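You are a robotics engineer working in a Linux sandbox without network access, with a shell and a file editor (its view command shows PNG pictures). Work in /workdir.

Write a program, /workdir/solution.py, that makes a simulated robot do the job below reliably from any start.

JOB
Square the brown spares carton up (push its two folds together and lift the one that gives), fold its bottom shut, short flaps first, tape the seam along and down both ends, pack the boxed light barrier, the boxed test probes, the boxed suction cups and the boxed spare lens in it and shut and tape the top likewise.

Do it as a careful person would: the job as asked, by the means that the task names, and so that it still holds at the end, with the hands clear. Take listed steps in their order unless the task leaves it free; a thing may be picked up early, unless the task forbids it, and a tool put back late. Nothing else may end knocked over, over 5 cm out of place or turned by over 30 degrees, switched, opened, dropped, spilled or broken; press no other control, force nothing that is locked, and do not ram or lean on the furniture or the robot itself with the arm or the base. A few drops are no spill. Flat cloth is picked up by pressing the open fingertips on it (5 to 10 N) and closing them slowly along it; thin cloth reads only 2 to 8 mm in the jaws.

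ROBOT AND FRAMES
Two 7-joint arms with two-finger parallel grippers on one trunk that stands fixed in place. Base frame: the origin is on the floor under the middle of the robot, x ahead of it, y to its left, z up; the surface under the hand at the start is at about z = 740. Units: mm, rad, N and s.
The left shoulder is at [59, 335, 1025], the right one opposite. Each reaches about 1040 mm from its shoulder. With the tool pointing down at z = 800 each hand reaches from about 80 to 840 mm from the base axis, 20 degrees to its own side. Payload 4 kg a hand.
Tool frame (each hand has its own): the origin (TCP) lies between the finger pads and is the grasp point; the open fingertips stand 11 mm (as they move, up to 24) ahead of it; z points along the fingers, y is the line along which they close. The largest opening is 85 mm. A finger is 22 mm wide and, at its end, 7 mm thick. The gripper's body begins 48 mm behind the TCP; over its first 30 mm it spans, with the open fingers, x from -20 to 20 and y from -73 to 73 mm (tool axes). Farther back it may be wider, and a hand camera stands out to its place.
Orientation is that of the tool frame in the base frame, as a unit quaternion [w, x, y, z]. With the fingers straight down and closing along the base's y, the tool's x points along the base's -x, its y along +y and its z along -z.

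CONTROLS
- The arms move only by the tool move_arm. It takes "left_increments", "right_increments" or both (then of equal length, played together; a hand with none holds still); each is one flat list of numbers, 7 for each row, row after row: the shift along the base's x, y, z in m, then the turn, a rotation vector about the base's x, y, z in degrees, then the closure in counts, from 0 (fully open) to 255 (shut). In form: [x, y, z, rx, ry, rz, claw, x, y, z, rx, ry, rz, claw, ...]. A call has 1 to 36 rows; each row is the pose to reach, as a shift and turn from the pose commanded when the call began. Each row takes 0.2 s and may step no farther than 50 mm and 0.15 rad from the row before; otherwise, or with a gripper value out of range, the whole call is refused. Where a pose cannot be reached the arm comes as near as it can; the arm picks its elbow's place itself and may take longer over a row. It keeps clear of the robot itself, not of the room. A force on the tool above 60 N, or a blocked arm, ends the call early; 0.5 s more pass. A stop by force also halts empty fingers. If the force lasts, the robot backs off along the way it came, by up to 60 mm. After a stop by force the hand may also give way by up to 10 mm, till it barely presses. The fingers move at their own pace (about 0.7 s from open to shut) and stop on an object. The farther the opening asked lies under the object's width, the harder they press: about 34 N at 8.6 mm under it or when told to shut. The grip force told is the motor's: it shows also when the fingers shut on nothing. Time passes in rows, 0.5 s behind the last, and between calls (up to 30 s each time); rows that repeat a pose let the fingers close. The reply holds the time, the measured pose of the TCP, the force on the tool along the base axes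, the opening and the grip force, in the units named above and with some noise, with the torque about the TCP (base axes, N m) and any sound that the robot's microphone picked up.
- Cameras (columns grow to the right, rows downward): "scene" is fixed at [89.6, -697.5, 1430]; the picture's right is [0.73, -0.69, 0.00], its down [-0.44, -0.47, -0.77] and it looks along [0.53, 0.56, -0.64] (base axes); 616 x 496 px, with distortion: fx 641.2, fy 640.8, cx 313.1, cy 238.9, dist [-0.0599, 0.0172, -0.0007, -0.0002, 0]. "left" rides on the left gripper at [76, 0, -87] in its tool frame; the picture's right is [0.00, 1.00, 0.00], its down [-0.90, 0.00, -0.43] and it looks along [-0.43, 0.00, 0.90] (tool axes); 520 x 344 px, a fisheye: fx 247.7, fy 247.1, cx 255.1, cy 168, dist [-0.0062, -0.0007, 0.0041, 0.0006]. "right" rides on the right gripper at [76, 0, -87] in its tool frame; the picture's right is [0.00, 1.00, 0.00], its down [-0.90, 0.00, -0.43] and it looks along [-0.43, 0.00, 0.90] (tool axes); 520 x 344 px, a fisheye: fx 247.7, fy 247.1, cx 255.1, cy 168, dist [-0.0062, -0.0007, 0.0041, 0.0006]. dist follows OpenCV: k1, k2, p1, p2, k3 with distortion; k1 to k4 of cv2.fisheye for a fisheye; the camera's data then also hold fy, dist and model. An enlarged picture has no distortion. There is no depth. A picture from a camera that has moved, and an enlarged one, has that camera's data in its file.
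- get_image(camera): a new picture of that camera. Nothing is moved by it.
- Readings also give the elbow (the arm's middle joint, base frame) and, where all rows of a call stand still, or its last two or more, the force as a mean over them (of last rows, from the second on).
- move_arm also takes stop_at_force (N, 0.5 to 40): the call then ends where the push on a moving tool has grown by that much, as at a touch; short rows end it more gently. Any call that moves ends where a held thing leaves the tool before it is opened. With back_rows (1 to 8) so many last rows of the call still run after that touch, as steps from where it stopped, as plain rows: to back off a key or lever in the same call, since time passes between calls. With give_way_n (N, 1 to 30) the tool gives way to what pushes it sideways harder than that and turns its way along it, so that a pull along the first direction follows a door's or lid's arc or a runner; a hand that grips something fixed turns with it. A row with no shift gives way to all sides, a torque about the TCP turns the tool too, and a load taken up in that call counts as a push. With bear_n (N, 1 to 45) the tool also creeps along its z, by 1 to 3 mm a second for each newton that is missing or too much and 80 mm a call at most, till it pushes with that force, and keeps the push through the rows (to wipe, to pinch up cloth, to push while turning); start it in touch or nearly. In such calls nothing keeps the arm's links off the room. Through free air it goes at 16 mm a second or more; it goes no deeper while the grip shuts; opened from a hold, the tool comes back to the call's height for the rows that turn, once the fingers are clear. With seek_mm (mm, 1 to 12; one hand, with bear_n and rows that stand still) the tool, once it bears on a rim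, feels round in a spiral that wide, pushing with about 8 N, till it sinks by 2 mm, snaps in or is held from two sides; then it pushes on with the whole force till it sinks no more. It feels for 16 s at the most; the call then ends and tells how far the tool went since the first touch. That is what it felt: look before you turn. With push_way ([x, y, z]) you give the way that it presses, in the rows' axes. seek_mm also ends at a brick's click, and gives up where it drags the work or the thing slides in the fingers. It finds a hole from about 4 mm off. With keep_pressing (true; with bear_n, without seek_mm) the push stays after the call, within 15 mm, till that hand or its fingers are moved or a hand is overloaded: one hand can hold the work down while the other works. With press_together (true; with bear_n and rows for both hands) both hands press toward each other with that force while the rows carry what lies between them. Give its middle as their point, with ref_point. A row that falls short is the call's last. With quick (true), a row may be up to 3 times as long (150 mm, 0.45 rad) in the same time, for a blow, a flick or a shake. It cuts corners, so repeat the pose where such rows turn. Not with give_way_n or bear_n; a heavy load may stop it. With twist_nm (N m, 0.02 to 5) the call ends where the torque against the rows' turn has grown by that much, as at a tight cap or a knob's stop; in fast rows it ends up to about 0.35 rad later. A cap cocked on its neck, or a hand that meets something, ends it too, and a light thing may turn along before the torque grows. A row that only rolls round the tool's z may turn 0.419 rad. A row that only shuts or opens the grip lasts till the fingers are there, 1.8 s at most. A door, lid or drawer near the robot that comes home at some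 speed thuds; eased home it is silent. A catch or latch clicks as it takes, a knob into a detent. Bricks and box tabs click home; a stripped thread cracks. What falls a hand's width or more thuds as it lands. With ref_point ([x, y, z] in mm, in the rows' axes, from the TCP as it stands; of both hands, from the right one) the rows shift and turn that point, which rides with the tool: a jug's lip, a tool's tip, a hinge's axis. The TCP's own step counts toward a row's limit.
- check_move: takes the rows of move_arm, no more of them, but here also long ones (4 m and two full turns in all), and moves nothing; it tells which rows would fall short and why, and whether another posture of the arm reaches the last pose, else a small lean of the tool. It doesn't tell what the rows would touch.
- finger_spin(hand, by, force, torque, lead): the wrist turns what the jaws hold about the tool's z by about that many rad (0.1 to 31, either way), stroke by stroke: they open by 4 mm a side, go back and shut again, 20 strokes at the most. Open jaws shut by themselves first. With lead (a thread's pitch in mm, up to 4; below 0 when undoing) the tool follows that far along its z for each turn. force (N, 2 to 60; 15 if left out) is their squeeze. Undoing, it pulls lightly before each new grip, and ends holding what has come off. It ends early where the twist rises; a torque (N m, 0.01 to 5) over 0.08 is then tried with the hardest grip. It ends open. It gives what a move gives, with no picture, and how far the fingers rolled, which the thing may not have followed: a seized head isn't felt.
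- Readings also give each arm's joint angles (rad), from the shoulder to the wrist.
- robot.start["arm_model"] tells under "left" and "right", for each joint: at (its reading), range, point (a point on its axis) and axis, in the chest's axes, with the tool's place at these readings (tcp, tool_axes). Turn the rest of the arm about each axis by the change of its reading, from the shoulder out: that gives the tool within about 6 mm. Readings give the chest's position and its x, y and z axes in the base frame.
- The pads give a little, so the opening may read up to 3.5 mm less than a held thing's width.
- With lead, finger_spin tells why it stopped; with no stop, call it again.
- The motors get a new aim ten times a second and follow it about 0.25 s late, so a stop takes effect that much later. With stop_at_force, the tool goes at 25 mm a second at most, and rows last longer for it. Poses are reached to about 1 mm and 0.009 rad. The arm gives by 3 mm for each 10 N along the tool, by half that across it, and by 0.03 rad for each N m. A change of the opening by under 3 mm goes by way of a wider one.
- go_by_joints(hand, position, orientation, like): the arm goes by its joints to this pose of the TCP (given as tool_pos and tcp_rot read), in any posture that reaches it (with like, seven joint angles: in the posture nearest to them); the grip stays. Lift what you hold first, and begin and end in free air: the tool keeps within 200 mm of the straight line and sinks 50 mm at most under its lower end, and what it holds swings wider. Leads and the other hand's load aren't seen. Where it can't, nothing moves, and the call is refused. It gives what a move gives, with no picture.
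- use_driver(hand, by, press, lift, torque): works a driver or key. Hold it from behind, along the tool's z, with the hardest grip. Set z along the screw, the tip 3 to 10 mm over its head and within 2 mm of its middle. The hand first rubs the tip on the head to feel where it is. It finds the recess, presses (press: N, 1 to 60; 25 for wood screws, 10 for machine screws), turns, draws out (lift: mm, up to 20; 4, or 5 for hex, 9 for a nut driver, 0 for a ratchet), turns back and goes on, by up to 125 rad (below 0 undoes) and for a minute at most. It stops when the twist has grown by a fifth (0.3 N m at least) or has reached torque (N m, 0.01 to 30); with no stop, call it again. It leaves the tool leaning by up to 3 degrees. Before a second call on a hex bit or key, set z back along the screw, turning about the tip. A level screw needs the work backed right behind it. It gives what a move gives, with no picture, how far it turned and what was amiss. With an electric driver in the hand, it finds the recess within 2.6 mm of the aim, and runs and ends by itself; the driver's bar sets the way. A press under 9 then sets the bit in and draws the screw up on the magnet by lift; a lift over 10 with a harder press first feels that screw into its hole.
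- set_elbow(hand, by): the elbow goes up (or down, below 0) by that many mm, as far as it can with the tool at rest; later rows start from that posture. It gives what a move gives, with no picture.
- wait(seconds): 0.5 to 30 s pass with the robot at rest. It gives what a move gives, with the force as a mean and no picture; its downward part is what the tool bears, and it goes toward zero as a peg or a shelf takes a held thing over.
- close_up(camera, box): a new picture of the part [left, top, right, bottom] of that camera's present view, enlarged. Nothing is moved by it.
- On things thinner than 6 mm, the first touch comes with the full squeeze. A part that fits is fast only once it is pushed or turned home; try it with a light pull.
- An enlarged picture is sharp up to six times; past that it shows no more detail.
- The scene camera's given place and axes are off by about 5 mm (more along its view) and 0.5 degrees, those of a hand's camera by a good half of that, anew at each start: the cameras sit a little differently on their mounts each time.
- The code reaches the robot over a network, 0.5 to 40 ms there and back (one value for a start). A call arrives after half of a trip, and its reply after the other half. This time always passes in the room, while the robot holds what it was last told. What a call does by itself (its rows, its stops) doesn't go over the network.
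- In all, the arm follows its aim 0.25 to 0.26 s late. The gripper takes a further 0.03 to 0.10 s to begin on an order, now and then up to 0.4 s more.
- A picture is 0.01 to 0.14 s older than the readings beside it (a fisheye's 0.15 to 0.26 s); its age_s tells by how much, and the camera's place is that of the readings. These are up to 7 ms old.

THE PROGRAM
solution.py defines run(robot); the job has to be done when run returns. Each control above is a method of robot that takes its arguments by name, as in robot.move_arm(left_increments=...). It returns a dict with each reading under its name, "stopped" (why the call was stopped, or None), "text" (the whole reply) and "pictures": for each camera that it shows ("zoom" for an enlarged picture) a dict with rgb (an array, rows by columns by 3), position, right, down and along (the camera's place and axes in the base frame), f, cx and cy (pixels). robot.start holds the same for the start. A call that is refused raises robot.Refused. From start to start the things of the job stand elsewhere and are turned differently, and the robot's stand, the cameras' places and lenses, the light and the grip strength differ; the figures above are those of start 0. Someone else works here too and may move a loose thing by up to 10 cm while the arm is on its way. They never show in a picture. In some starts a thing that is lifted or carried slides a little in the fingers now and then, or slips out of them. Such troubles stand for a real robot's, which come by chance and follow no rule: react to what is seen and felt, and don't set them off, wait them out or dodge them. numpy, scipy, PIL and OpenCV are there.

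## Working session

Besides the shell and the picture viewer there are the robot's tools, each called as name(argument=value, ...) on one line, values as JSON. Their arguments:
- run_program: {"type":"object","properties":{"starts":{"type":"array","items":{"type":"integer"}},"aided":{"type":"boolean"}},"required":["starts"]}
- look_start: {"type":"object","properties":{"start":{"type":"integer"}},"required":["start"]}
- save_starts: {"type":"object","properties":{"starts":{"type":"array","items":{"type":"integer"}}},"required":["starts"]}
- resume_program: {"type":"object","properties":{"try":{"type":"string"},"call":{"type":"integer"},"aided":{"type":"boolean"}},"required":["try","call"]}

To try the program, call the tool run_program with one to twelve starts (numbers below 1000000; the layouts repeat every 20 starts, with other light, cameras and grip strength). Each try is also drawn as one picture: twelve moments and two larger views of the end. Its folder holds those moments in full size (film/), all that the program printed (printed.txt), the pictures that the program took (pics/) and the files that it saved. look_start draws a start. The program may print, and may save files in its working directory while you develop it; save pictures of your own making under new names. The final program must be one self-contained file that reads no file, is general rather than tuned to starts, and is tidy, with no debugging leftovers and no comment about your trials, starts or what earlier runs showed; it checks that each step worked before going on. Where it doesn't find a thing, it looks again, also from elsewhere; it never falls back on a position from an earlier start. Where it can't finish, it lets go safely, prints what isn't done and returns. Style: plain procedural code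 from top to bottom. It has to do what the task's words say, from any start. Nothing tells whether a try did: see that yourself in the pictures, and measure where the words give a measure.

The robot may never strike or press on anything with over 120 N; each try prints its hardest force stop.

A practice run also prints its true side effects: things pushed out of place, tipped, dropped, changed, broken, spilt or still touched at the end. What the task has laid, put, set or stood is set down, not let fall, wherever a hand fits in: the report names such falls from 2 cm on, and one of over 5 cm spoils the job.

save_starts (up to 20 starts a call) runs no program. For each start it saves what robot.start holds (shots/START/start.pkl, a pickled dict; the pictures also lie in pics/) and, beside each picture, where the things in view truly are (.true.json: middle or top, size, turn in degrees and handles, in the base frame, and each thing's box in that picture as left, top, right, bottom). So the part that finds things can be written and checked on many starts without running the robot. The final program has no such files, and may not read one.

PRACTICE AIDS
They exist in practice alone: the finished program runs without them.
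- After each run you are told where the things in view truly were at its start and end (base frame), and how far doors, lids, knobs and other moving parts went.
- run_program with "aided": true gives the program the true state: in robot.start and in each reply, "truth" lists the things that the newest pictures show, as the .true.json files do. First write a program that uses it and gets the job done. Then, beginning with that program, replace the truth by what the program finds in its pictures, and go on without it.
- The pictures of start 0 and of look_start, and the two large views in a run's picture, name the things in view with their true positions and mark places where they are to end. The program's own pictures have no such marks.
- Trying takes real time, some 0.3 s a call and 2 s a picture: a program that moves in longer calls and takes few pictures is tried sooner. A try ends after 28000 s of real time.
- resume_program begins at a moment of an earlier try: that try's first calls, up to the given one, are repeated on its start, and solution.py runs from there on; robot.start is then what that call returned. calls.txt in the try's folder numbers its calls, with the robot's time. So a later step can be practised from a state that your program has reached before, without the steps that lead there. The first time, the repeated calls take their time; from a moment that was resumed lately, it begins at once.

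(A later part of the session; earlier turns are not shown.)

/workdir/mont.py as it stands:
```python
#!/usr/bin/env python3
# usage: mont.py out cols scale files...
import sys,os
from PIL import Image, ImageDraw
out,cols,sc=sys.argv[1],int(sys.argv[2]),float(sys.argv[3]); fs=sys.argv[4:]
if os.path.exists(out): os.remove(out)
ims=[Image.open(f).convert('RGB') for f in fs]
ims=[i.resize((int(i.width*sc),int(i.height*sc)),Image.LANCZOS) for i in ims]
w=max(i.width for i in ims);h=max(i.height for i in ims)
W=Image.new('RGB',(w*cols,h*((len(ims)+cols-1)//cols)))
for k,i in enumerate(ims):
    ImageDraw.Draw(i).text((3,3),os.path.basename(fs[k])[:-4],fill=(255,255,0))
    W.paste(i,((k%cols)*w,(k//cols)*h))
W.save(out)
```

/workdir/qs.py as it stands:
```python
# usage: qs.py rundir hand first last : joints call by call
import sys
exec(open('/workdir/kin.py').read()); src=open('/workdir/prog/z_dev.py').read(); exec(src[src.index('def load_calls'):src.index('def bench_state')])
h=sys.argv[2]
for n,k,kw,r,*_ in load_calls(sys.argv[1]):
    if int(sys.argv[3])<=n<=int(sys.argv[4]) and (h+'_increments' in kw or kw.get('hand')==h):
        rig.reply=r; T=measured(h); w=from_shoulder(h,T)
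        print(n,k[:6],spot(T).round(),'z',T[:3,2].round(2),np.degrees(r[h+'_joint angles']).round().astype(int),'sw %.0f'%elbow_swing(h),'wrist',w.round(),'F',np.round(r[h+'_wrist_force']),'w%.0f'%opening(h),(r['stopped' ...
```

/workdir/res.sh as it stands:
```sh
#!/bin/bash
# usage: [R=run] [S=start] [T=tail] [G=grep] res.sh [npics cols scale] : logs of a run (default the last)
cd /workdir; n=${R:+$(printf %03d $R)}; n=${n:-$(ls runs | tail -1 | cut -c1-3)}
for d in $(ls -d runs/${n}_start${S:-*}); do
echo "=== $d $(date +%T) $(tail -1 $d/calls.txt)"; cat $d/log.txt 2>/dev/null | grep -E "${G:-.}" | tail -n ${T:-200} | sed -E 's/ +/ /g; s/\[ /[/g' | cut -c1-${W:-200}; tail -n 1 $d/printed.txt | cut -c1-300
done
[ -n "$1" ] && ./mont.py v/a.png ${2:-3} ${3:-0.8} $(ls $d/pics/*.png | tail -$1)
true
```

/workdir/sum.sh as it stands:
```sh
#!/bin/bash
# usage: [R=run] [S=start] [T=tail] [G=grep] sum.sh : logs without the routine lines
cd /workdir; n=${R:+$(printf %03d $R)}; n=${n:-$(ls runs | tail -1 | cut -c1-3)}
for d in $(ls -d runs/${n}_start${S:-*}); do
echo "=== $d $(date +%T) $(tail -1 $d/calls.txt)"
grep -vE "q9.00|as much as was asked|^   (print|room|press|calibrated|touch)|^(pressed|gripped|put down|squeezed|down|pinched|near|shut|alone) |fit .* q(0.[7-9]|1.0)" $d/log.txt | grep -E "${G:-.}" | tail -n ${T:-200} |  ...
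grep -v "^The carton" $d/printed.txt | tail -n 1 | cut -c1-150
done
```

run_program(starts=[113,115,116,118,127,108], aided=true)

```text
start 113: the program ran to its end; ended at 1404 s after 643 calls; force stops 0; side effects: none; picture: runs/062_start113/film.png
truly, at the start (base frame, mm): brown spares carton middle [437.0, -36.0, 742.0], turned -99.0 degrees; boxed light barrier middle [398.0, 217.0, 756.0], turned -121.0 degrees; brown spares carton inside top [393.0, -29.0, 813.0], turned -99.0 degrees; boxed test probes middle [505.0, 209.0, 753.0], turned 63.0 degrees; boxed suction cups middle [536.0, 292.0, 757.0], turned -175.0 degrees; boxed spare lens middle [603.0, 203.0, 760.0], turned -148.0 degrees; cream tape roll middle [650.0, 400.0, 764.0], turned -90.0 degrees; brown spares carton left wall middle [442.0, -7.0, 748.0], turned to 2.0 degrees (shut 90.0, open 0.0); cream tape roll middle [380.0, 410.0, 764.0], turned -90.0 degrees; brown spares carton left top flap middle [523.0, -19.0, 748.0], turned to 0.0 degrees (shut 90.0, open 0.0); brown spares carton front top flap middle [522.0, -50.0, 742.0], turned to 0.0 degrees (shut 90.0, open 0.0); brown spares carton back wall middle [416.0, -175.0, 751.0], turned to 178.0 degrees (shut 90.0, open 0.0); brown spares carton back top flap middle [501.0, -188.0, 751.0], turned to 0.0 degrees (shut 90.0, open 0.0); brown spares carton left bottom flap middle [360.0, 6.0, 748.0], turned to 0.0 degrees (shut 90.0, open 0.0); brown spares carton front bottom flap middle [352.0, -23.0, 742.0], turned to 0.0 degrees (shut 90.0, open 0.0); brown spares carton right wall middle [411.0, -204.0, 744.0], turned to 2.0 degrees (shut 90.0, open 0.0)
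truly, at the end (base frame, mm): brown spares carton middle [511.0, -80.0, 792.0], turned -77.0 degrees; brown tape roll middle [410.0, -610.0, 764.0], turned -90.0 degrees; red tape gun middle [505.0, -425.0, 769.0], turned 20.0 degrees; cream tape roll middle [380.0, 410.0, 764.0], turned -90.0 degrees; brown tape roll middle [630.0, -610.0, 764.0], turned -90.0 degrees; brown spares carton left top flap middle [428.0, -33.0, 839.0], turned to 89.7 degrees (shut 90.0, open 0.0); brown spares carton left wall middle [419.0, 2.0, 792.0], turned to 88.4 degrees (shut 90.0, open 0.0); cream tape roll middle [650.0, 400.0, 764.0], turned -90.0 degrees
truly, parts that move: brown spares carton left wall turns from 90 (shut) to 0 (open) degrees: 2 at the start, 2 to 97.4 on the way, 88.4 at the end; brown spares carton left top flap turns from 90 (shut) to 0 (open) degrees: 0 at the start, 0 to 91.1 on the way, 89.7 at the end; brown spares carton front top flap turns from 90 (shut) to 0 (open) degrees: 0 at the start, -4.8 to 90.3 on the way, 90.1 at the end; brown spares carton back wall turns from 90 (shut) to 0 (open) degrees: 178 at the start, 82.6 to 178 on the way, 91.6 at the end; brown spares carton back top flap turns from 90 (shut) to 0 (open) degrees: 0 at the start, -0.1 to 90.3 on the way, 90.1 at the end; brown spares carton left bottom flap turns from 90 (shut) to 0 (open) degrees: 0 at the start, 0 to 93.6 on the way, 89.7 at the end; brown spares carton front bottom flap turns from 90 (shut) to 0 (open) degrees: 0 at the start, 0 to 90.3 on the way, 90 at the end; brown spares carton right wall turns from 90 (shut) to 0 (open) degrees: 2 at the start, 2 to 97.4 on the way, 88.4 at the end
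Stopped: the tape does not go on. Not done: tape the top.

start 115: the program ran to its end; ended at 913 s after 427 calls; force stops 0; side effects: none; picture: runs/062_start115/film.png
truly, at the start (base frame, mm): brown spares carton middle [468.0, -203.0, 742.0], turned -106.0 degrees; boxed light barrier middle [392.0, 140.0, 756.0], turned 48.0 degrees; brown spares carton inside top [425.0, -191.0, 813.0], turned -106.0 degrees; boxed test probes middle [472.0, -21.0, 753.0], turned 5.0 degrees; boxed suction cups middle [523.0, 98.0, 757.0], turned 38.0 degrees; boxed spare lens middle [267.0, -12.0, 760.0], turned 22.0 degrees; brown spares carton back wall middle [431.0, -337.0, 751.0], turned to 178.0 degrees (shut 90.0, open 0.0); cream tape roll middle [550.0, 250.0, 764.0], turned -90.0 degrees; brown spares carton back top flap middle [514.0, -361.0, 751.0], turned to 0.0 degrees (shut 90.0, open 0.0); brown spares carton right wall middle [422.0, -367.0, 744.0], turned to 2.0 degrees (shut 90.0, open 0.0); brown spares carton back bottom flap middle [348.0, -314.0, 751.0], turned to 0.0 degrees (shut 90.0, open 0.0); brown spares carton right top flap middle [502.0, -389.0, 744.0], turned to -0.0 degrees (shut 90.0, open 0.0); brown spares carton right bottom flap middle [343.0, -344.0, 744.0], turned to -0.0 degrees (shut 90.0, open 0.0); brown spares carton left wall middle [476.0, -174.0, 748.0], turned to 2.0 degrees (shut 90.0, open 0.0); cream tape roll middle [280.0, 260.0, 764.0], turned -90.0 degrees; brown spares carton front top flap middle [552.0, -226.0, 742.0], turned to 0.0 degrees (shut 90.0, open 0.0)
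truly, at the end (base frame, mm): brown spares carton middle [528.0, -163.0, 792.0], turned -81.0 degrees; boxed suction cups middle [465.0, -224.0, 796.0], turned -81.0 degrees; boxed spare lens middle [451.0, -134.0, 793.0], turned 8.0 degrees; red tape gun middle [357.0, -614.0, 767.0], turned 49.0 degrees; cream tape roll middle [550.0, 250.0, 764.0], turned -90.0 degrees; cream tape roll middle [280.0, 260.0, 764.0], turned -90.0 degrees; brown spares carton right top flap middle [466.0, -241.0, 840.0], turned to 87.9 degrees (shut 90.0, open 0.0); brown spares carton right wall middle [472.0, -276.0, 792.0], turned to 88.5 degrees (shut 90.0, open 0.0); brown spares carton back top flap middle [414.0, -183.0, 865.0], turned to 51.7 degrees (shut 90.0, open 0.0); brown tape roll middle [530.0, -760.0, 764.0], turned -90.0 degrees; brown spares carton front top flap middle [500.0, -167.0, 865.0], turned to 51.3 degrees (shut 90.0, open 0.0); brown tape roll middle [310.0, -763.0, 764.0], turned -89.0 degrees
truly, parts that move: brown spares carton back wall turns from 90 (shut) to 0 (open) degrees: 178 at the start, 83.5 to 178 on the way, 91.5 at the end; brown spares carton back top flap turns from 90 (shut) to 0 (open) degrees: 0 at the start, 0 to 90.3 on the way, 51.7 at the end; brown spares carton right wall turns from 90 (shut) to 0 (open) degrees: 2 at the start, 2 to 96.5 on the way, 88.5 at the end; brown spares carton back bottom flap turns from 90 (shut) to 0 (open) degrees: 0 at the start, 0 to 90.3 on the way, 90 at the end; brown spares carton right top flap turns from 90 (shut) to 0 (open) degrees: -0 at the start, -0 to 91.6 on the way, 87.9 at the end; brown spares carton right bottom flap turns from 90 (shut) to 0 (open) degrees: -0 at the start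, -0 to 93.7 on the way, 89.7 at the end; brown spares carton left wall turns from 90 (shut) to 0 (open) degrees: 2 at the start, 2 to 96.5 on the way, 88.5 at the end; brown spares carton front top flap turns from 90 (shut) to 0 (open) degrees: 0 at the start, -6 to 89.1 on the way, 51.3 at the end
Stopped: the tape gun is not found. Not done: tape the top.

start 116: the program ran to its end; ended at 939 s after 419 calls; force stops 0; side effects: none; picture: runs/062_start116/film.png
truly, at the start (base frame, mm): brown spares carton middle [385.0, -78.0, 742.0], turned -103.0 degrees; boxed light barrier middle [474.0, 95.0, 756.0], turned 77.0 degrees; brown spares carton inside top [341.0, -68.0, 813.0], turned -103.0 degrees; boxed test probes middle [440.0, 214.0, 753.0], turned -160.0 degrees; boxed suction cups middle [612.0, 133.0, 757.0], turned -142.0 degrees; boxed spare lens middle [319.0, 181.0, 760.0], turned -166.0 degrees; cream tape roll middle [600.0, 300.0, 764.0], turned -90.0 degrees; brown spares carton back top flap middle [439.0, -233.0, 751.0], turned to 0.0 degrees (shut 90.0, open 0.0); leaflet middle [703.0, -195.0, 873.0], turned -89.0 degrees; cream tape roll middle [330.0, 310.0, 764.0], turned -90.0 degrees; brown spares carton back wall middle [354.0, -214.0, 751.0], turned to 178.0 degrees (shut 90.0, open 0.0); brown spares carton front top flap middle [469.0, -96.0, 742.0], turned to 0.0 degrees (shut 90.0, open 0.0); brown spares carton left top flap middle [472.0, -66.0, 748.0], turned to 0.0 degrees (shut 90.0, open 0.0); brown spares carton left wall middle [391.0, -48.0, 748.0], turned to 2.0 degrees (shut 90.0, open 0.0); brown spares carton back bottom flap middle [270.0, -195.0, 751.0], turned to 0.0 degrees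 (shut 90.0, open 0.0); brown spares carton front bottom flap middle [301.0, -59.0, 742.0], turned to 0.0 degrees (shut 90.0, open 0.0)
truly, at the end (base frame, mm): brown spares carton middle [534.0, -187.0, 792.0], turned -80.0 degrees; red tape gun middle [442.0, -518.0, 769.0], turned 9.0 degrees; cream tape roll middle [330.0, 310.0, 764.0], turned -90.0 degrees; brown spares carton right top flap middle [474.0, -266.0, 839.0], turned to 90.0 degrees (shut 90.0, open 0.0); cream tape roll middle [600.0, 300.0, 764.0], turned -90.0 degrees; brown spares carton right wall middle [481.0, -301.0, 792.0], turned to 88.5 degrees (shut 90.0, open 0.0); brown tape roll middle [360.0, -710.0, 764.0], turned -90.0 degrees; brown spares carton back top flap middle [429.0, -209.0, 843.0], turned to 90.1 degrees (shut 90.0, open 0.0); brown tape roll middle [580.0, -710.0, 764.0], turned -90.0 degrees; brown spares carton front top flap middle [499.0, -193.0, 843.0], turned to 90.3 degrees (shut 90.0, open 0.0); brown spares carton back wall middle [393.0, -215.0, 792.0], turned to 91.5 degrees (shut 90.0, open 0.0)
truly, parts that move: brown spares carton back top flap turns from 90 (shut) to 0 (open) degrees: 0 at the start, 0 to 90.3 on the way, 90.1 at the end; brown spares carton back wall turns from 90 (shut) to 0 (open) degrees: 178 at the start, 83 to 178 on the way, 91.5 at the end; brown spares carton front top flap turns from 90 (shut) to 0 (open) degrees: 0 at the start, -5.9 to 90.3 on the way, 90.3 at the end; brown spares carton left top flap turns from 90 (shut) to 0 (open) degrees: 0 at the start, 0 to 90.4 on the way, 90 at the end; brown spares carton left wall turns from 90 (shut) to 0 (open) degrees: 2 at the start, 2 to 97.1 on the way, 88.5 at the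 end; brown spares carton back bottom flap turns from 90 (shut) to 0 (open) degrees: 0 at the start, -0.3 to 90.4 on the way, 90 at the end; brown spares carton front bottom flap turns from 90 (shut) to 0 (open) degrees: 0 at the start, 0 to 90.3 on the way, 90 at the end; brown spares carton left bottom flap turns from 90 (shut) to 0 (open) degrees: 0 at the start, 0 to 94.3 on the way, 89.7 at the end
The carton is packed, shut and taped.

start 118: the program ran to its end; ended at 986 s after 462 calls; force stops 0; side effects: none; picture: runs/062_start118/film.png
truly, at the start (base frame, mm): brown spares carton middle [420.0, -261.0, 742.0], turned -75.0 degrees; boxed light barrier middle [496.0, -27.0, 756.0], turned 100.0 degrees; brown spares carton inside top [377.0, -272.0, 813.0], turned -75.0 degrees; boxed test probes middle [289.0, 50.0, 753.0], turned 23.0 degrees; boxed suction cups middle [567.0, -78.0, 757.0], turned 95.0 degrees; boxed spare lens middle [405.0, -94.0, 760.0], turned -130.0 degrees; red tape gun middle [439.0, -616.0, 769.0], turned 10.0 degrees; cream tape roll middle [330.0, 210.0, 764.0], turned -90.0 degrees; brown spares carton back wall middle [457.0, -395.0, 751.0], turned to 178.0 degrees (shut 90.0, open 0.0); brown spares carton back bottom flap middle [374.0, -418.0, 751.0], turned to 0.0 degrees (shut 90.0, open 0.0); brown spares carton left wall middle [412.0, -231.0, 748.0], turned to 2.0 degrees (shut 90.0, open 0.0); brown spares carton left top flap middle [492.0, -210.0, 748.0], turned to 0.0 degrees (shut 90.0, open 0.0); brown spares carton back top flap middle [540.0, -373.0, 751.0], turned to 0.0 degrees (shut 90.0, open 0.0); brown spares carton left bottom flap middle [333.0, -253.0, 748.0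], turned to 0.0 degrees (shut 90.0, open 0.0); brown tape roll middle [580.0, -810.0, 764.0], turned -90.0 degrees; brown tape roll middle [360.0, -810.0, 764.0], turned -90.0 degrees
truly, at the end (base frame, mm): brown spares carton middle [534.0, -190.0, 792.0], turned -80.0 degrees; red tape gun middle [442.0, -618.0, 769.0], turned 9.0 degrees; cream tape roll middle [330.0, 210.0, 764.0], turned -90.0 degrees; brown spares carton right top flap middle [475.0, -270.0, 839.0], turned to 90.0 degrees (shut 90.0, open 0.0); brown spares carton right wall middle [482.0, -305.0, 792.0], turned to 88.4 degrees (shut 90.0, open 0.0); cream tape roll middle [600.0, 200.0, 764.0], turned -90.0 degrees; brown spares carton back top flap middle [428.0, -213.0, 843.0], turned to 90.1 degrees (shut 90.0, open 0.0); brown spares carton front top flap middle [499.0, -197.0, 843.0], turned to 90.3 degrees (shut 90.0, open 0.0); brown spares carton back wall middle [393.0, -220.0, 792.0], turned to 91.6 degrees (shut 90.0, open 0.0)
truly, parts that move: brown spares carton back wall turns from 90 (shut) to 0 (open) degrees: 178 at the start, 82.9 to 178 on the way, 91.6 at the end; brown spares carton back bottom flap turns from 90 (shut) to 0 (open) degrees: 0 at the start, 0 to 90.3 on the way, 90 at the end; brown spares carton left wall turns from 90 (shut) to 0 (open) degrees: 2 at the start, 2 to 97.1 on the way, 88.4 at the end; brown spares carton left top flap turns from 90 (shut) to 0 (open) degrees: 0 at the start, 0 to 92.2 on the way, 90 at the end; brown spares carton back top flap turns from 90 (shut) to 0 (open) degrees: 0 at the start, -0.2 to 90.3 on the way, 90.1 at the end; brown spares carton left bottom flap turns from 90 (shut) to 0 (open) degrees: 0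 at the start, 0 to 95.2 on the way, 89.7 at the end; brown spares carton front bottom flap turns from 90 (shut) to 0 (open) degrees: 0 at the start, 0 to 90.3 on the way, 90 at the end; brown spares carton front top flap turns from 90 (shut) to 0 (open) degrees: 0 at the start, -5.8 to 90.3 on the way, 90.3 at the end
The carton is packed, shut and taped.

start 127: the program ran to its end; ended at 971 s after 429 calls; force stops 0; side effects: none; picture: runs/062_start127/film.png
truly, at the start (base frame, mm): brown spares carton middle [464.0, -217.0, 742.0], turned -94.0 degrees; boxed light barrier middle [362.0, 82.0, 756.0], turned 137.0 degrees; brown spares carton inside top [419.0, -214.0, 813.0], turned -94.0 degrees; boxed test probes middle [608.0, 125.0, 753.0], turned -92.0 degrees; boxed suction cups middle [587.0, 4.0, 757.0], turned -137.0 degrees; boxed spare lens middle [487.0, -33.0, 760.0], turned -15.0 degrees; brown spares carton back top flap middle [541.0, -362.0, 751.0], turned to 0.0 degrees (shut 90.0, open 0.0); brown spares carton back wall middle [455.0, -357.0, 751.0], turned to 178.0 degrees (shut 90.0, open 0.0); brown spares carton right top flap middle [536.0, -392.0, 744.0], turned to -0.0 degrees (shut 90.0, open 0.0); brown spares carton right wall middle [453.0, -387.0, 744.0], turned to 2.0 degrees (shut 90.0, open 0.0); brown spares carton back bottom flap middle [369.0, -351.0, 751.0], turned to 0.0 degrees (shut 90.0, open 0.0); brown spares carton right bottom flap middle [371.0, -382.0, 744.0], turned to -0.0 degrees (shut 90.0, open 0.0); brown spares carton front top flap middle [550.0, -222.0, 742.0], turned to 0.0 degrees (shut 90.0, open 0.0); brown spares carton left top flap middle [548.0, -192.0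, 748.0], turned to 0.0 degrees (shut 90.0, open 0.0); red tape gun middle [489.0, -566.0, 769.0], turned 10.0 degrees; brown spares carton left wall middle [465.0, -187.0, 748.0], turned to 2.0 degrees (shut 90.0, open 0.0)
truly, at the end (base frame, mm): brown spares carton middle [534.0, -191.0, 792.0], turned -81.0 degrees; cream tape roll middle [380.0, 260.0, 764.0], turned -90.0 degrees; red tape gun middle [490.0, -568.0, 769.0], turned 9.0 degrees; brown spares carton right top flap middle [473.0, -270.0, 839.0], turned to 90.0 degrees (shut 90.0, open 0.0); brown spares carton right wall middle [479.0, -305.0, 792.0], turned to 88.4 degrees (shut 90.0, open 0.0); brown spares carton back top flap middle [428.0, -212.0, 843.0], turned to 90.0 degrees (shut 90.0, open 0.0); cream tape roll middle [650.0, 250.0, 764.0], turned -90.0 degrees; brown tape roll middle [410.0, -760.0, 764.0], turned -90.0 degrees; brown spares carton front top flap middle [499.0, -197.0, 843.0], turned to 90.3 degrees (shut 90.0, open 0.0); brown spares carton back wall middle [393.0, -217.0, 792.0], turned to 91.6 degrees (shut 90.0, open 0.0)
truly, parts that move: brown spares carton back top flap turns from 90 (shut) to 0 (open) degrees: 0 at the start, -0.9 to 90.3 on the way, 90 at the end; brown spares carton back wall turns from 90 (shut) to 0 (open) degrees: 178 at the start, 82.7 to 178 on the way, 91.6 at the end; brown spares carton right top flap turns from 90 (shut) to 0 (open) degrees: -0 at the start, -0 to 92.6 on the way, 90 at the end; brown spares carton right wall turns from 90 (shut) to 0 (open) degrees: 2 at the start, 2 to 97.3 on the way, 88.4 at the end; brown spares carton back bottom flap turns from 90 (shut) to 0 (open) degrees: 0 at the start, 0 to 90.3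 on the way, 90 at the end; brown spares carton right bottom flap turns from 90 (shut) to 0 (open) degrees: -0 at the start, -0 to 94.2 on the way, 89.7 at the end; brown spares carton front top flap turns from 90 (shut) to 0 (open) degrees: 0 at the start, -4.3 to 90.3 on the way, 90.3 at the end; brown spares carton left top flap turns from 90 (shut) to 0 (open) degrees: 0 at the start, 0 to 92.5 on the way, 90 at the end
The carton is packed, shut and taped.

start 108: the program ran to its end; ended at 1029 s after 482 calls; force stops 0; side effects: none; picture: runs/062_start108/film.png
truly, at the start (base frame, mm): brown spares carton middle [469.0, -130.0, 742.0], turned -92.0 degrees; boxed light barrier middle [409.0, 35.0, 756.0], turned -21.0 degrees; brown spares carton inside top [425.0, -128.0, 813.0], turned -92.0 degrees; boxed test probes middle [627.0, 47.0, 753.0], turned 72.0 degrees; boxed suction cups middle [296.0, 20.0, 757.0], turned -165.0 degrees; boxed spare lens middle [431.0, 135.0, 760.0], turned 132.0 degrees; cream tape roll middle [600.0, 300.0, 764.0], turned -90.0 degrees; brown spares carton back wall middle [464.0, -269.0, 751.0], turned to 178.0 degrees (shut 90.0, open 0.0); brown spares carton back top flap middle [550.0, -273.0, 751.0], turned to 0.0 degrees (shut 90.0, open 0.0); brown spares carton back bottom flap middle [377.0, -266.0, 751.0], turned to 0.0 degrees (shut 90.0, open 0.0); cream tape roll middle [330.0, 310.0, 764.0], turned -90.0 degrees; brown spares carton front top flap middle [555.0, -133.0, 742.0], turned to 0.0 degrees (shut 90.0, open 0.0); brown spares carton left wall middle [470.0, -100.0, 748.0], turned to 2.0 degrees (shut 90.0, open 0.0); leaflet middle [746.0, -226.0, 873.0], turned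 -93.0 degrees; brown spares carton left top flap middle [553.0, -103.0, 748.0], turned to 0.0 degrees (shut 90.0, open 0.0); brown spares carton front bottom flap middle [383.0, -126.0, 742.0], turned to 0.0 degrees (shut 90.0, open 0.0)
truly, at the end (base frame, mm): brown spares carton middle [534.0, -190.0, 792.0], turned -79.0 degrees; red tape gun middle [450.0, -515.0, 769.0], turned 10.0 degrees; cream tape roll middle [330.0, 310.0, 764.0], turned -90.0 degrees; brown spares carton right top flap middle [475.0, -270.0, 839.0], turned to 89.9 degrees (shut 90.0, open 0.0); brown spares carton right wall middle [482.0, -305.0, 792.0], turned to 88.4 degrees (shut 90.0, open 0.0); cream tape roll middle [600.0, 300.0, 764.0], turned -90.0 degrees; brown tape roll middle [360.0, -710.0, 764.0], turned -90.0 degrees; brown spares carton back top flap middle [429.0, -213.0, 843.0], turned to 89.8 degrees (shut 90.0, open 0.0); brown tape roll middle [580.0, -710.0, 764.0], turned -90.0 degrees; brown spares carton front top flap middle [499.0, -197.0, 843.0], turned to 90.3 degrees (shut 90.0, open 0.0); brown spares carton back wall middle [394.0, -220.0, 792.0], turned to 91.6 degrees (shut 90.0, open 0.0)
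truly, parts that move: brown spares carton back wall turns from 90 (shut) to 0 (open) degrees: 178 at the start, 84.4 to 178 on the way, 91.6 at the end; brown spares carton back top flap turns from 90 (shut) to 0 (open) degrees: 0 at the start, 0 to 90.3 on the way, 89.8 at the end; brown spares carton back bottom flap turns from 90 (shut) to 0 (open) degrees: 0 at the start, -0.2 to 90.3 on the way, 90 at the end; brown spares carton front top flap turns from 90 (shut) to 0 (open) degrees: 0 at the start, -3.8 to 90.3 on the way, 90.3 at the end; brown spares carton left wall turns from 90 (shut) to 0 (open) degrees: 2 at the start, 2 to 95.6 on the way, 88.4 at the end; brown spares carton left top flap turns from 90 (shut) to 0 (open) degrees: 0 at the start, 0 to 91.5 on the way, 89.9 at the end; brown spares carton front bottom flap turns from 90 (shut) to 0 (open) degrees: 0 at the start, 0 to 90.3 on the way, 90 at the end; brown spares carton left bottom flap turns from 90 (shut) to 0 (open) degrees: 0 at the start, 0 to 94.9 on the way, 89.7 at the end
The carton is packed, shut and taped.
```

```bash
cd /workdir; S=113 ./sum.sh | sed -n '/STEP tape the top/,$p' | cut -c1-150 | head -120
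```

```text
STEP tape the top
 handy 0 0 0
gun up t815 #352 F [-2 -0 15] [-0 0 -3] w 56 22 
 q [16 43 -9 119 -106 43 -19] [-38 3 8 124 -56 48 -77]
 gun tipped 3 match 0.83
 gun truly [2 0 24] by tilt 5 by yaw 11.2
 q elbow 95 by -254 moved 0 [16 43 -9 120 -107 44 -19] [-96 79 -106 107 45 48 -16]
start t837 #360 F [-2 -0 23] [1 -4 -5] w 66 22 {'snap': 1, 'rip': 1}
 q elbow 80 by -134 moved 1 [16 43 -9 120 -108 44 -17] [-70 54 -122 129 83 64 -74]
corner t852 #363 F [-4 -0 23] [-0 -1 5 ] w 73 22 {'rip': 3}
 q elbow 60 by -55 moved 0 [16 44 -9 119 -108 44 -17] [-37 42 -114 127 85 86 -89]
middle t857 #365 F [-2 -1 23] [-1 -0 5] w 76 22 {'rip': 2}
 felt [0 0 0] [-0 0 -4]
 q middle [16 43 -9 120 -109 43 -17] [-18 36 -102 121 83 85 -97]
 q elbow 42 by 19 moved 0 [-7 73 -55 45 -2 86 -81] [-21 32 -99 121 81 78 -96]
 q elbow 15 by 47 moved 0 [3 75 -55 61 -5 60 -83] [32 39 -63 98 79 100 -90]
 q elbow 15 by 44 moved 0 [3 75 -55 61 -5 60 -83] [32 39 -63 98 79 100 -90]
 q elbow 15 by 43 moved 0 [3 75 -55 61 -5 60 -83] [32 39 -63 98 79 100 -90]
steady t878 #373 F [0 -6 21] [-0 -0 3] w 58 22 
 q [3 75 -55 61 -5 60 -83] [32 39 -63 98 79 100 -90]
edge t887 #375 F [0 -6 21] [-2 14 18 ] w 61 22 
last wall t894 #380 F [-1 -4 24] [-1 3 -4] w 66 22 
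last wall t900 #383 F [-0 -3 24] [-1 3 -3] w 70 22 
last wall t904 #386 F [0 -3 23] [0 1 -4] w 73 22 
torn t910 #387 F [-0 -4 22] [-0 0 -3] w 78 22 {'snap': 1}
 q [4 74 -53 62 -7 59 -82] [48 24 -36 85 63 84 -77]
free t913 #389 [532, -140, 792] -81 90 bt=90 ft=90 lt=90 lw=88 rt=90 F [0 -0 0] [-0 0 -4] w 80 22 
 q elbow 42 by -42 moved 0 [-14 62 -56 39 -8 103 -84] [32 36 -70 84 79 102 -83]
 q over [-14 62 -56 39 -8 103 -84] [-53 50 -131 122 79 79 -85]
 q elbow 42 by 93 moved 0 [-14 62 -56 39 -8 103 -84] [-79 31 -126 121 63 47 -70]
 q over [-14 62 -56 39 -8 103 -84] [-90 83 -118 103 54 63 -27]
 q elbow 15 by 326 moved 0 [-14 62 -56 39 -8 103 -84] [-83 30 -44 103 -45 58 62]
gun down t943 #399 F [0 -0 0] [0 0 0] w 80 53 
 q [-14 62 -55 39 -8 103 -84] [-47 30 2 139 -102 42 -15]
 tape right [38 41 39 37 35 33 30 29 28 29 29 29 30 31 34 38]
 tape left [0 -1 0 0 0 0 0 0 3 47 50 48 47 46 43 42]
 tape top [58 58 59 58 61 62 64 66 68 70 71]
 NOT TAPED
 handy 0 0 0
gun up t1020 #437 F [-2 2 14] [0 0 -5] w 56 22 
 q [22 42 -2 121 -111 46 -19] [-37 4 9 125 -57 47 -76]
 gun tipped 1 match 0.83
 gun truly [2 -0 26] by tilt 4 by yaw 7.8
 q elbow 95 by -253 moved 0 [22 42 -2 121 -111 47 -19] [-93 80 -105 103 43 50 -12]
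start t1043 #446 F [-1 7 24] [0 -1 -3] w 65 22 
 gun tipped 1 match 0.80
 gun truly [2 0 27] by tilt 4 by yaw 7.8
start t1057 #454 F [-0 2 20] [0 -2 -4] w 73 22 
 gun tipped 1 match 0.80
 gun truly [2 0 26] by tilt 4 by yaw 8.1
start t1071 #463 F [-1 6 22] [0 0 -4] w 82 22 
 gun tipped 1 match 0.78
 gun truly [2 1 27] by tilt 4 by yaw 6.6
start t1087 #474 F [0 4 22] [0 -3 -4] w 86 22 
 TROUBLE the tape does not stick
trouble t1088 #476 F [0 3 22] [0 0 -4] w 86 22 
gun down t1106 #483 F [1 0 2] [1 0 0] w 86 53 {'snap': 1}
 q [23 43 -2 121 -114 47 -17] [-45 29 1 138 -102 40 -18]
 handy 0 0 0
gun up t1149 #508 F [-1 2 15] [0 0 -3] w 56 22 
 q [19 41 -2 123 -110 48 -17] [-34 4 12 124 -56 48 -77]
 gun tipped 1 match 0.86
 gun truly [1 0 25] by tilt 4 by yaw 8.9
 q elbow 95 by -252 moved 0 [19 42 -2 123 -110 48 -17] [-94 79 -105 107 45 47 -16]
start t1173 #517 F [-1 5 23] [-0 -1 -3] w 65 22 
 gun tipped 2 match 0.84
 gun truly [1 0 25] by tilt 4 by yaw 9.3
start t1186 #525 F [-1 4 25] [-0 -0 -4] w 74 22 
 gun tipped 2 match 0.84
 gun truly [1 0 26] by tilt 4 by yaw 8.8
start t1201 #534 F [-2 4 24] [-0 -1 -4] w 81 22 
 gun tipped 2 match 0.82
 gun truly [1 0 26] by tilt 4 by yaw 8.8
start t1218 #546 F [-0 3 22] [0 -2 -3] w 86 22 
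 TROUBLE the tape does not stick
trouble t1220 #548 F [-1 3 23] [0 0 -3] w 86 22 
gun down t1240 #555 F [0 2 4] [1 0 -0] w 83 53 {'snap': 1}
 q [20 42 -2 123 -112 48 -16] [-46 30 1 138 -102 41 -17]
 handy 0 0 0
gun up t1282 #580 F [-1 2 16] [0 0 -4] w 56 22 
 q [19 40 0 128 -113 50 -13] [-37 5 8 124 -56 47 -77]
 gun tipped 2 match 0.91
 gun truly [1 0 25] by tilt 4 by yaw 10.1
 q elbow 95 by -254 moved 0 [18 41 0 128 -113 51 -12] [-92 78 -105 109 45 45 -17]
start t1305 #588 F [-2 6 25] [0 -2 -5 ] w 65 22 
 gun tipped 2 match 0.82
 gun truly [1 0 24] by tilt 4 by yaw 10.4
start t1317 #595 F [-0 4 23] [-0 -1 -4] w 74 22 
 gun tipped 3 match 0.79
 gun truly [1 0 25] by tilt 4 by yaw 10.4
start t1330 #603 F [-1 4 24] [1 -3 -4] w 82 22 
 gun tipped 3 match 0.85
 gun truly [1 0 25] by tilt 4 by yaw 9.5
start t1345 #613 F [-2 4 25] [0 -3 -3] w 86 22 
 TROUBLE the tape does not stick
trouble t1346 #615 F [-2 5 24] [0 -0 -4 ] w 86 22 
gun down t1365 #622 F [-0 2 3] [0 0 0] w 84 53 {'snap': 1}
 q [19 41 -1 128 -114 50 -12] [-46 31 2 138 -102 42 -16]
FAILED t1388 #638 [511, -80, 792] -77 90 bt=90 ft=90 lb=90 lt=90 lw=88 rt=90 F [0 1 3] [0 0 0] w 84 85 
 q the tape does not go on [19 41 -1 128 -114 50 -12] [2 19 1 107 14 52 -90]
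Stopped: the tape does not go on. Not done: tape the top.
```

```bash
cd /workdir; S=115 ./res.sh | sed -n '/STEP tape the top/,$p' | cut -c1-170 | head -70
```

```text
STEP tape the top
 fit t818 tape gun [394. -566.] 9.4 q0.99 err [1. -0.1] -0.6
 handy 0 -10 0
gun up t832 #379 F [-2.5 1. 14.1] [0.4 0.3 -4.6] w 56 22 
 q [27 43 -2 117 -112 45 -22] [-69 7 6 120 -50 60 -66]
 q OFF LIKE right [24. -25. 39. 6. 11. 1. -105.] [27 43 -2 118 -112 45 -22] [-63 14 -10 108 -30 55 -43]
 stop: stopped (right hand): the held thing left the tool; the commanded pose is now the measured one
SLIPPED t835 #381 F [-0.7 2.7 7.3] [0.3 0.2 0.3] w 56 0 {'thud': 1}
 tape gun [402.3 -572.5 991.7]
 TROUBLE the tape gun has slipped out of the fingers
trouble t835 #382 F [-0.7 2.7 7.3] [0.3 0.2 0.3] w 56 0 
 fit t843 tape gun [360. -617.] 25.2 q0.30 err [2.8 -2.6] -23.8
 fit t843 tape gun [316. -675.] -153.8 q0.31 err [-40.9 -60.9] -22.8
 fit t861 tape gun [789. -649.] 88.2 q0.41 err [431.7 -35.3] 39.2
 fit t861 tape gun [789. -666.] -108.3 q0.18 err [431.7 -52.1] 22.7
 fit t877 tape gun [788. -649.] 89.8 q0.40 err [431.4 -34.9] 40.8
 fit t877 tape gun [789. -652.] -110.9 q0.14 err [431.9 -38.5] 20.1
 fit t896 tape gun [790. -650.] 90.0 q0.41 err [432.9 -35.7] 41.0
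 fit t896 tape gun [789. -650.] 88.0 q0.40 err [432.1 -35.7] 39.0
FAILED t896 #422 [530, -179, 792] -81.0 90 bt=84 ft=85 lt=89 lw=88 rb=90 rt=89 F [-1. 2. 7.1] [-0.3 -0.2 0. ] w 56 85 
 q the tape gun is not found [27 42 -2 118 -112 45 -22] [-16 64 2 20 8 90 -63]
Stopped: the tape gun is not found. Not done: tape the top.
```

```bash
cd /workdir; cat pic.py; grep -n "get_image" runs/062_start113/calls.txt | sed -n '/^40[0-9]\|^41[0-9]\|^42[0-9]/p' | head; ls runs/062_start113/pics | wc -l; ls runs/062_start115/pics | tail -12
```

```text
# usage: pic.py run:call ... -> prints the files of the pictures taken by these calls
import sys,glob,re
exec(open('/workdir/tp.py').read().split("exec(")[0])
def load(p):
    o=[]; f=open(p,'rb')
    try:
        while 1: o.append(pickle.load(f))
    except EOFError: return o
def pic(run,call):
    d=glob.glob('/workdir/runs/'+run)[0]; C=[c for c in load(d+'/calls.pkl') if c[1] in('get_image','close_up')]; P=[p for p in sorted(glob.glob(d+'/pics/*.png')) if '/000_' not in p]
    P=P[-len(C):]; return P[[c[0] for c in C].index(int(call))]
if __name__=='__main__':
    for a in sys.argv[1:]: print(pic(*a.split(':')))
404:404 950.9 s get_image
411:411 967.1 s get_image
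416:416 973.0 s get_image
422:422 984.0 s get_image
428:428 996.3 s get_image
162
446_right.json
446_right.png
450_right.json
450_right.png
455_right.json
455_right.png
458_right.json
458_right.png
462_right.json
462_right.png
463_scene.json
463_scene.png
```

```bash
cd /workdir; ./mont.py v/a.png 2 1.2 $(python3 pic.py 062_start113:389 062_start113:411 062_start113:416 062_start113:422); ./mont.py v/b.png 2 1.2 $(python3 pic.py 062_start115:382 062_start115:387 062_start115:422) $(ls runs/062_start115/pics/*right.png | tail -1); grep get_image runs/062_start115/calls.txt | tail -10 | tr '\n' ' '
```

```text
392 850.0 s get_image 395 854.0 s get_image 399 861.0 s get_image 403 867.2 s get_image 406 870.4 s get_image 410 876.8 s get_image 414 884.5 s get_image 417 887.6 s get_image 421 896.1 s get_image 422 896.4 s get_image Traceback (most recent call last):
  File "/workdir/pic.py", line 13, in <module>
    for a in sys.argv[1:]: print(pic(*a.split(':')))
                                 ~~~^^^^^^^^^^^^^^^
  File "/workdir/pic.py", line 11, in pic
    P=P[-len(C):]; return P[[c[0] for c in C].index(int(call))]
                            ~~~~~~~~~~~~~~~~~~~~~~~^^^^^^^^^^^
ValueError: 387 is not in list
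```

View /workdir/v/a.png

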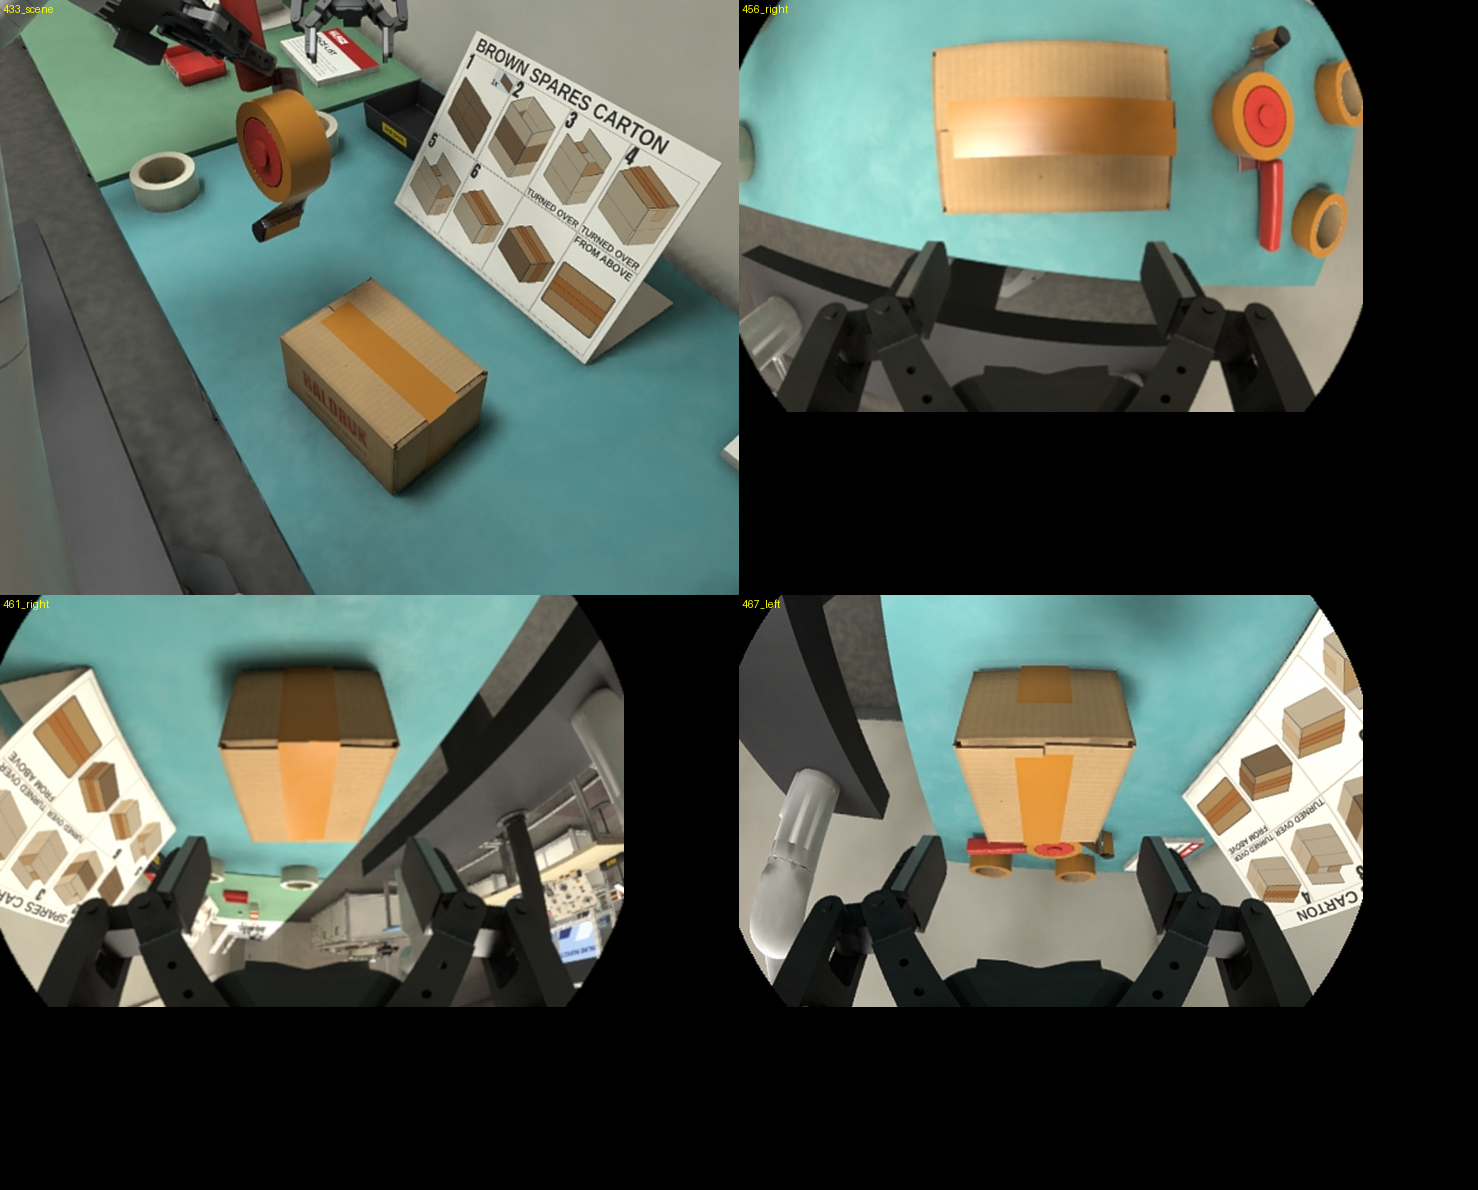

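```bash
cd /workdir; S=113 ./res.sh | sed -n '/STEP fold the top/,$p' | grep -vE "^ q" | cut -c1-150 | sed -n '1,48p'; python3 qs.py runs/062_start113 right 365 388 | cut -c1-170 | sed -E 's/ +/ /g'; grep -hE "^(edge|alone)|gun t" runs/062_*/log.txt | sed -E 's/ +/ /g' | cut -c1-120 | grep -vE "^ gun t" 
```

```text
STEP fold the top shut
 fit t739 carton [453. -148.] 7.6 [82.1] q0.83 err [0.5 -1.3] -0.4 th 88
shorts t753 #320 [525, -136, 792] -83.0 90 bb=90 fb=90 lb=90 lt=90 lw=88 rb=90 rt=91 F [0.9 2. 2.2] [-0.2 -1.2 6. ] w 60 86 
 fit t758 carton [455. -151.] 7.4 q0.83 err [0.6 -3.6] 0.4 th 88
pinched t763 #326 F [0.7 -0.3 0.3] [-0.7 -1.9 4.7] w 4 86 
52 t766 #328 [525, -136, 792] -83.0 90 bb=90 fb=90 ft=51 lb=90 lt=91 lw=88 rb=90 rt=92 F [0.4 3.5 2.3] [0.3 -0.6 4.4] w 4 86 
 UNEXPECTED bt 0.0
near t772 #329 F [3.6 -1.8 0.5] [-5.5 0. 10.3] w 4 86 
shut t782 #333 F [-3.8 0.4 15. ] [-4. -1. 10.6] w 57 86 
held t784 #335 [530, -136, 792] -81.0 90 bb=90 bt=90 fb=90 ft=89 lb=90 lt=90 lw=88 rb=90 rt=90 F [-4.8 -0.3 14.8] [-0.2 0.6 -0.6] w 57 85 
 fit t788 carton [459. -147.] 8.4 [86.6] q0.78 err [-0.4 2.3] -0.6 th 88
STEP tape the top
 fit t800 tape gun [495. -425.] 19.2 q0.99 err [-0. -1.9] -0.8
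 handy 0 0 0
gun up t815 #352 F [-2.4 -0.2 15.5] [-0.6 0.5 -3.8] w 56 22 
 gun tipped 3.0 match 0.83
 gun truly [2.4 0.5 24.1] by tilt 5.4 by yaw 11.2
 press right -0.7 [0.8 -7.7 -3.4]
start t837 #360 F [-2.8 -0.5 23.4] [1.8 -4.5 -5.2] w 66 22 {'snap': 1, 'rip': 1}
corner t852 #363 F [-4.1 -0.6 23.2] [-0.1 -1.2 5. ] w 73 22 {'rip': 3}
 press right -1.9 [-0.1 -1.2 5. ]
middle t857 #365 F [-2.6 -1.5 23.5] [-1.5 -0.8 5.5] w 76 22 {'rip': 2}
 felt [0. 0. 0.] [-0.1 0. -4.9]
alone t868 #369 F [0.1 1.1 -0.9] [0.3 -0.3 3.9] w 79 22 {'rip': 2}
steady t878 #373 F [0.7 -6.6 21.6] [-0.5 -0.2 3.2] w 58 22 
edge t887 #375 F [0.3 -6.6 21.2] [-2.8 14.8 18. ] w 61 22 
 press right -9.0 [-2.8 14.8 18. ]
 press right -4.5 [-2.5 10.3 15.1]
 press right 5.8 [-0.4 0.2 -5.1]
 press right 3.8 [-0.5 2.2 -3. ]
 press right 1.1 [-0.1 5. -4. ]
last wall t894 #380 F [-1.3 -4.2 24.4] [-1.3 3.2 -4.2] w 66 22 
 press right 2.7 [-1.3 3.2 -4.2]
 press right 2.5 [-0.1 3.5 -3.8]
 press right -0.0 [-2. 5.8 -3.4]
last wall t900 #383 F [-0.6 -3.5 24.5] [-1.2 3.4 -3.3] w 70 22 
 press right 2.5 [-1.2 3.4 -3.3]
 press right 2.3 [-0.2 3.7 -3.2]
 press right 0.8 [-0.9 5.1 -3.9]
last wall t904 #386 F [0.4 -3.6 23.2] [0.1 1. -4.3] w 73 22 
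torn t910 #387 F [-0.6 -4.3 22.3] [-0.8 0.8 -3.8] w 78 22 {'snap': 1}
free t913 #389 [532, -140, 792] -81.0 90 bt=90 ft=90 lt=90 lw=88 rt=90 F [0.2 -0.4 0.5] [-0.1 0. -4.3] w 80 22 
 stop: stopped in row 9 (right hand): the force on the tool changed by as much as was asked; the commanded pose now lies on the row's line, as far alo
gun down t943 #399 F [0.3 -0.6 0.3] [0.5 0.7 0.3] w 80 53 
 fit t951 tape gun [497. -425.] 19.0 q0.99 err [0.2 -1.6] 0.0
 fit t967 carton [462. -155.] 10.2 [93.3] q0.72 err [0.6 -1.7] 1.2 th 88
 tape right [38 41 39 37 35 33 30 29 28 29 29 29 30 31 34 38]
 tape left [0 -1 0 0 0 0 0 0 3 47 50 48 47 46 43 42]
365 move_a [ 454. -130. 1058.] z [ 0.7 -0. -0.7] [ -18 36 -102 121 83 85 -97] sw 49 wrist [172. 211. 249.] F [-2. -1. 6.] w22 
368 set_el [ 454. -130. 1058.] z [ 0.7 -0. -0.7] [-21 32 -99 121 81 78 -96] sw 42 wrist [172. 211. 249.] F [-1. -0. 5.] w22 
369 move_a [ 436. 3. 1044.] z [ 0.8 -0.2 -0.6] [ 32 40 -63 98 80 100 -90] sw 39 wrist [144. 417. 208.] F [ 0. -0. 4.] w22 
371 set_el [ 435. 4. 1044.] z [ 0.8 -0.2 -0.6] [ 32 39 -63 98 79 100 -90] sw 39 wrist [143. 416. 209.] F [-1. -0. 2.] w22 
372 set_el [ 435. 4. 1044.] z [ 0.8 -0.2 -0.6] [ 32 39 -63 98 79 100 -90] sw 39 wrist [143. 416. 209.] F [-0. -0. 3.] w22 
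373 set_el [ 435. 4. 1044.] z [ 0.8 -0.2 -0.6] [ 32 39 -63 98 79 100 -90] sw 40 wrist [143. 416. 209.] F [-0. -0. 3.] w22 
374 move_a [417. 105. 989.] z [ 0.8 -0.5 -0.4] [ 66 54 -26 73 75 104 -72] sw 23 wrist [110. 579. 89.] F [-2. 15. 19.] w22 
375 move_a [417. 105. 989.] z [ 0.8 -0.5 -0.4] [ 66 54 -26 73 75 104 -72] sw 23 wrist [110. 579. 89.] F [-3. 15. 18.] w22 
376 move_a [418. 107. 987.] z [ 0.8 -0.5 -0.4] [ 66 54 -26 72 75 104 -71] sw 23 wrist [112. 583. 86.] F [-2. 10. 15.] w22 
377 move_a [419. 106. 977.] z [ 0.8 -0.5 -0.4] [ 65 55 -27 72 74 103 -72] sw 23 wrist [118. 582. 84.] F [-0. 0. -5.] w22 
378 move_a [420. 103. 977.] z [ 0.8 -0.5 -0.4] [ 65 54 -27 73 74 103 -73] sw 23 wrist [119. 578. 85.] F [-0. 2. -3.] w22 
379 move_a [420. 101. 977.] z [ 0.8 -0.5 -0.4] [ 65 54 -27 74 74 102 -74] sw 23 wrist [119. 575. 87.] F [-0. 5. -4.] w22 
380 move_a [421. 99. 954.] z [ 0.8 -0.5 -0.4] [ 65 56 -26 75 74 101 -76] sw 23 wrist [119. 573. 63.] F [-1. 3. -4.] w22 
381 move_a [421. 98. 954.] z [ 0.8 -0.5 -0.4] [ 65 55 -26 76 74 100 -76] sw 23 wrist [120. 571. 65.] F [-0. 4. -4.] w22 
382 move_a [421. 96. 954.] z [ 0.8 -0.4 -0.4] [ 64 55 -26 76 74 100 -77] sw 23 wrist [120. 569. 65.] F [-2. 6. -3.] w22 
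383 move_a [422. 94. 938.] z [ 0.8 -0.5 -0.4] [ 65 56 -26 76 74 100 -78] sw 22 wrist [120. 569. 46.] F [-1. 3. -3.] w22 
384 move_a [421. 93. 937.] z [ 0.8 -0.5 -0.4] [ 65 56 -26 77 74 99 -79] sw 23 wrist [120. 567. 47.] F [-0. 4. -3.] w22 
385 move_a [421. 92. 937.] z [ 0.8 -0.4 -0.4] [ 64 56 -26 78 74 99 -79] sw 22 wrist [120. 564. 49.] F [-1. 5. -4.] w22 
386 move_a [422. 90. 932.] z [ 0.8 -0.5 -0.4] [ 65 57 -25 77 74 99 -79] sw 22 wrist [121. 566. 40.] F [ 0. 1. -4.] w22 
387 move_a [ 428. 53. 1129.] z [ 0.7 -0.1 -0.7] [ 48 24 -36 85 63 84 -77] sw 18 wrist [140. 430. 308.] F [-1. 1. -4.] w22 
alone t441 #216 F [0.3 0.6 0.3] [0.4 0.1 4.4] w 83 22 {'rip': 3}
edge t455 #220 F [ 1.3 -6.3 22.9] [-0.7 3.1 -3.8] w 61 22 {'rip': 2}
alone t916 #429 F [0.2 0.2 0.1] [-0.4 -1.8 3.3] w 79 22 {'rip': 2}
edge t930 #433 F [-0.4 -7. 21.1] [ 0.2 2.5 -4. ] w 61 22 {'rip': 1}
alone t378 #158 F [ 1.1 -0.2 -0.8] [ 0.7 -0.6 2.7] w 80 22 {'rip': 2}
edge t393 #162 F [-1.3 -2.9 26. ] [-1.5 3.7 -3.4] w 61 22 {'rip': 2}
alone t868 #369 F [ 0.1 1.1 -0.9] [ 0.3 -0.3 3.9] w 79 22 {'rip': 2}
edge t887 #375 F [ 0.3 -6.6 21.2] [-2.8 14.8 18. ] w 61 22 
alone t417 #184 F [ 0.1 0.4 -0.6] [0.2 0.3 6.5] w 83 22 {'rip': 3}
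edge t431 #188 F [ 1.8 -6.5 23.9] [-0.2 3.3 -4.1] w 62 22 {'rip': 1}
alone t358 #154 F [ 0.3 -0.1 0.1] [-0.4 -1.1 2.8] w 83 22 {'rip': 3}
edge t371 #158 F [ 2.9 -6.7 21.8] [-5.6 14.1 19.3] w 62 22 {'rip': 1}
alone t831 #370 F [-0.3 -0.2 -0.3] [ 0.4 -0.7 5.5] w 80 22 {'rip': 3}
edge t844 #374 F [ 0. -5.4 19.8] [-0.1 3.4 -3.6] w 61 22 {'rip': 2}
alone t413 #196 F [ 0.5 -0.3 -0.3] [-0.3 -0.8 3.3] w 79 22 {'rip': 3}
edge t428 #200 F [ 0.2 -2.5 23. ] [-1.8 3.2 -3.9] w 62 22 {'rip': 1}
alone t875 #410 F [-0.2 -0.3 -0.6] [0.1 0. 3.6] w 79 22 {'rip': 2}
edge t888 #414 F [-0.5 -5.3 21.7] [-0.9 3.1 -4.6] w 61 22 {'rip': 1}
alone t363 #166 F [0. 0.1 0.9] [-0.6 -0.8 3.5] w 78 22 {'rip': 2}
edge t377 #170 F [-0.5 -2.4 24.6] [-0.5 3.9 -4.3] w 61 22 {'rip': 2}
alone t861 #378 F [-0.7 0.1 0.7] [-0.5 -0.6 3.5] w 79 22 {'rip': 2}
edge t875 #382 F [ 0. -6.1 21.2] [-1. 3.8 -3.1] w 61 22 {'rip': 2}
```

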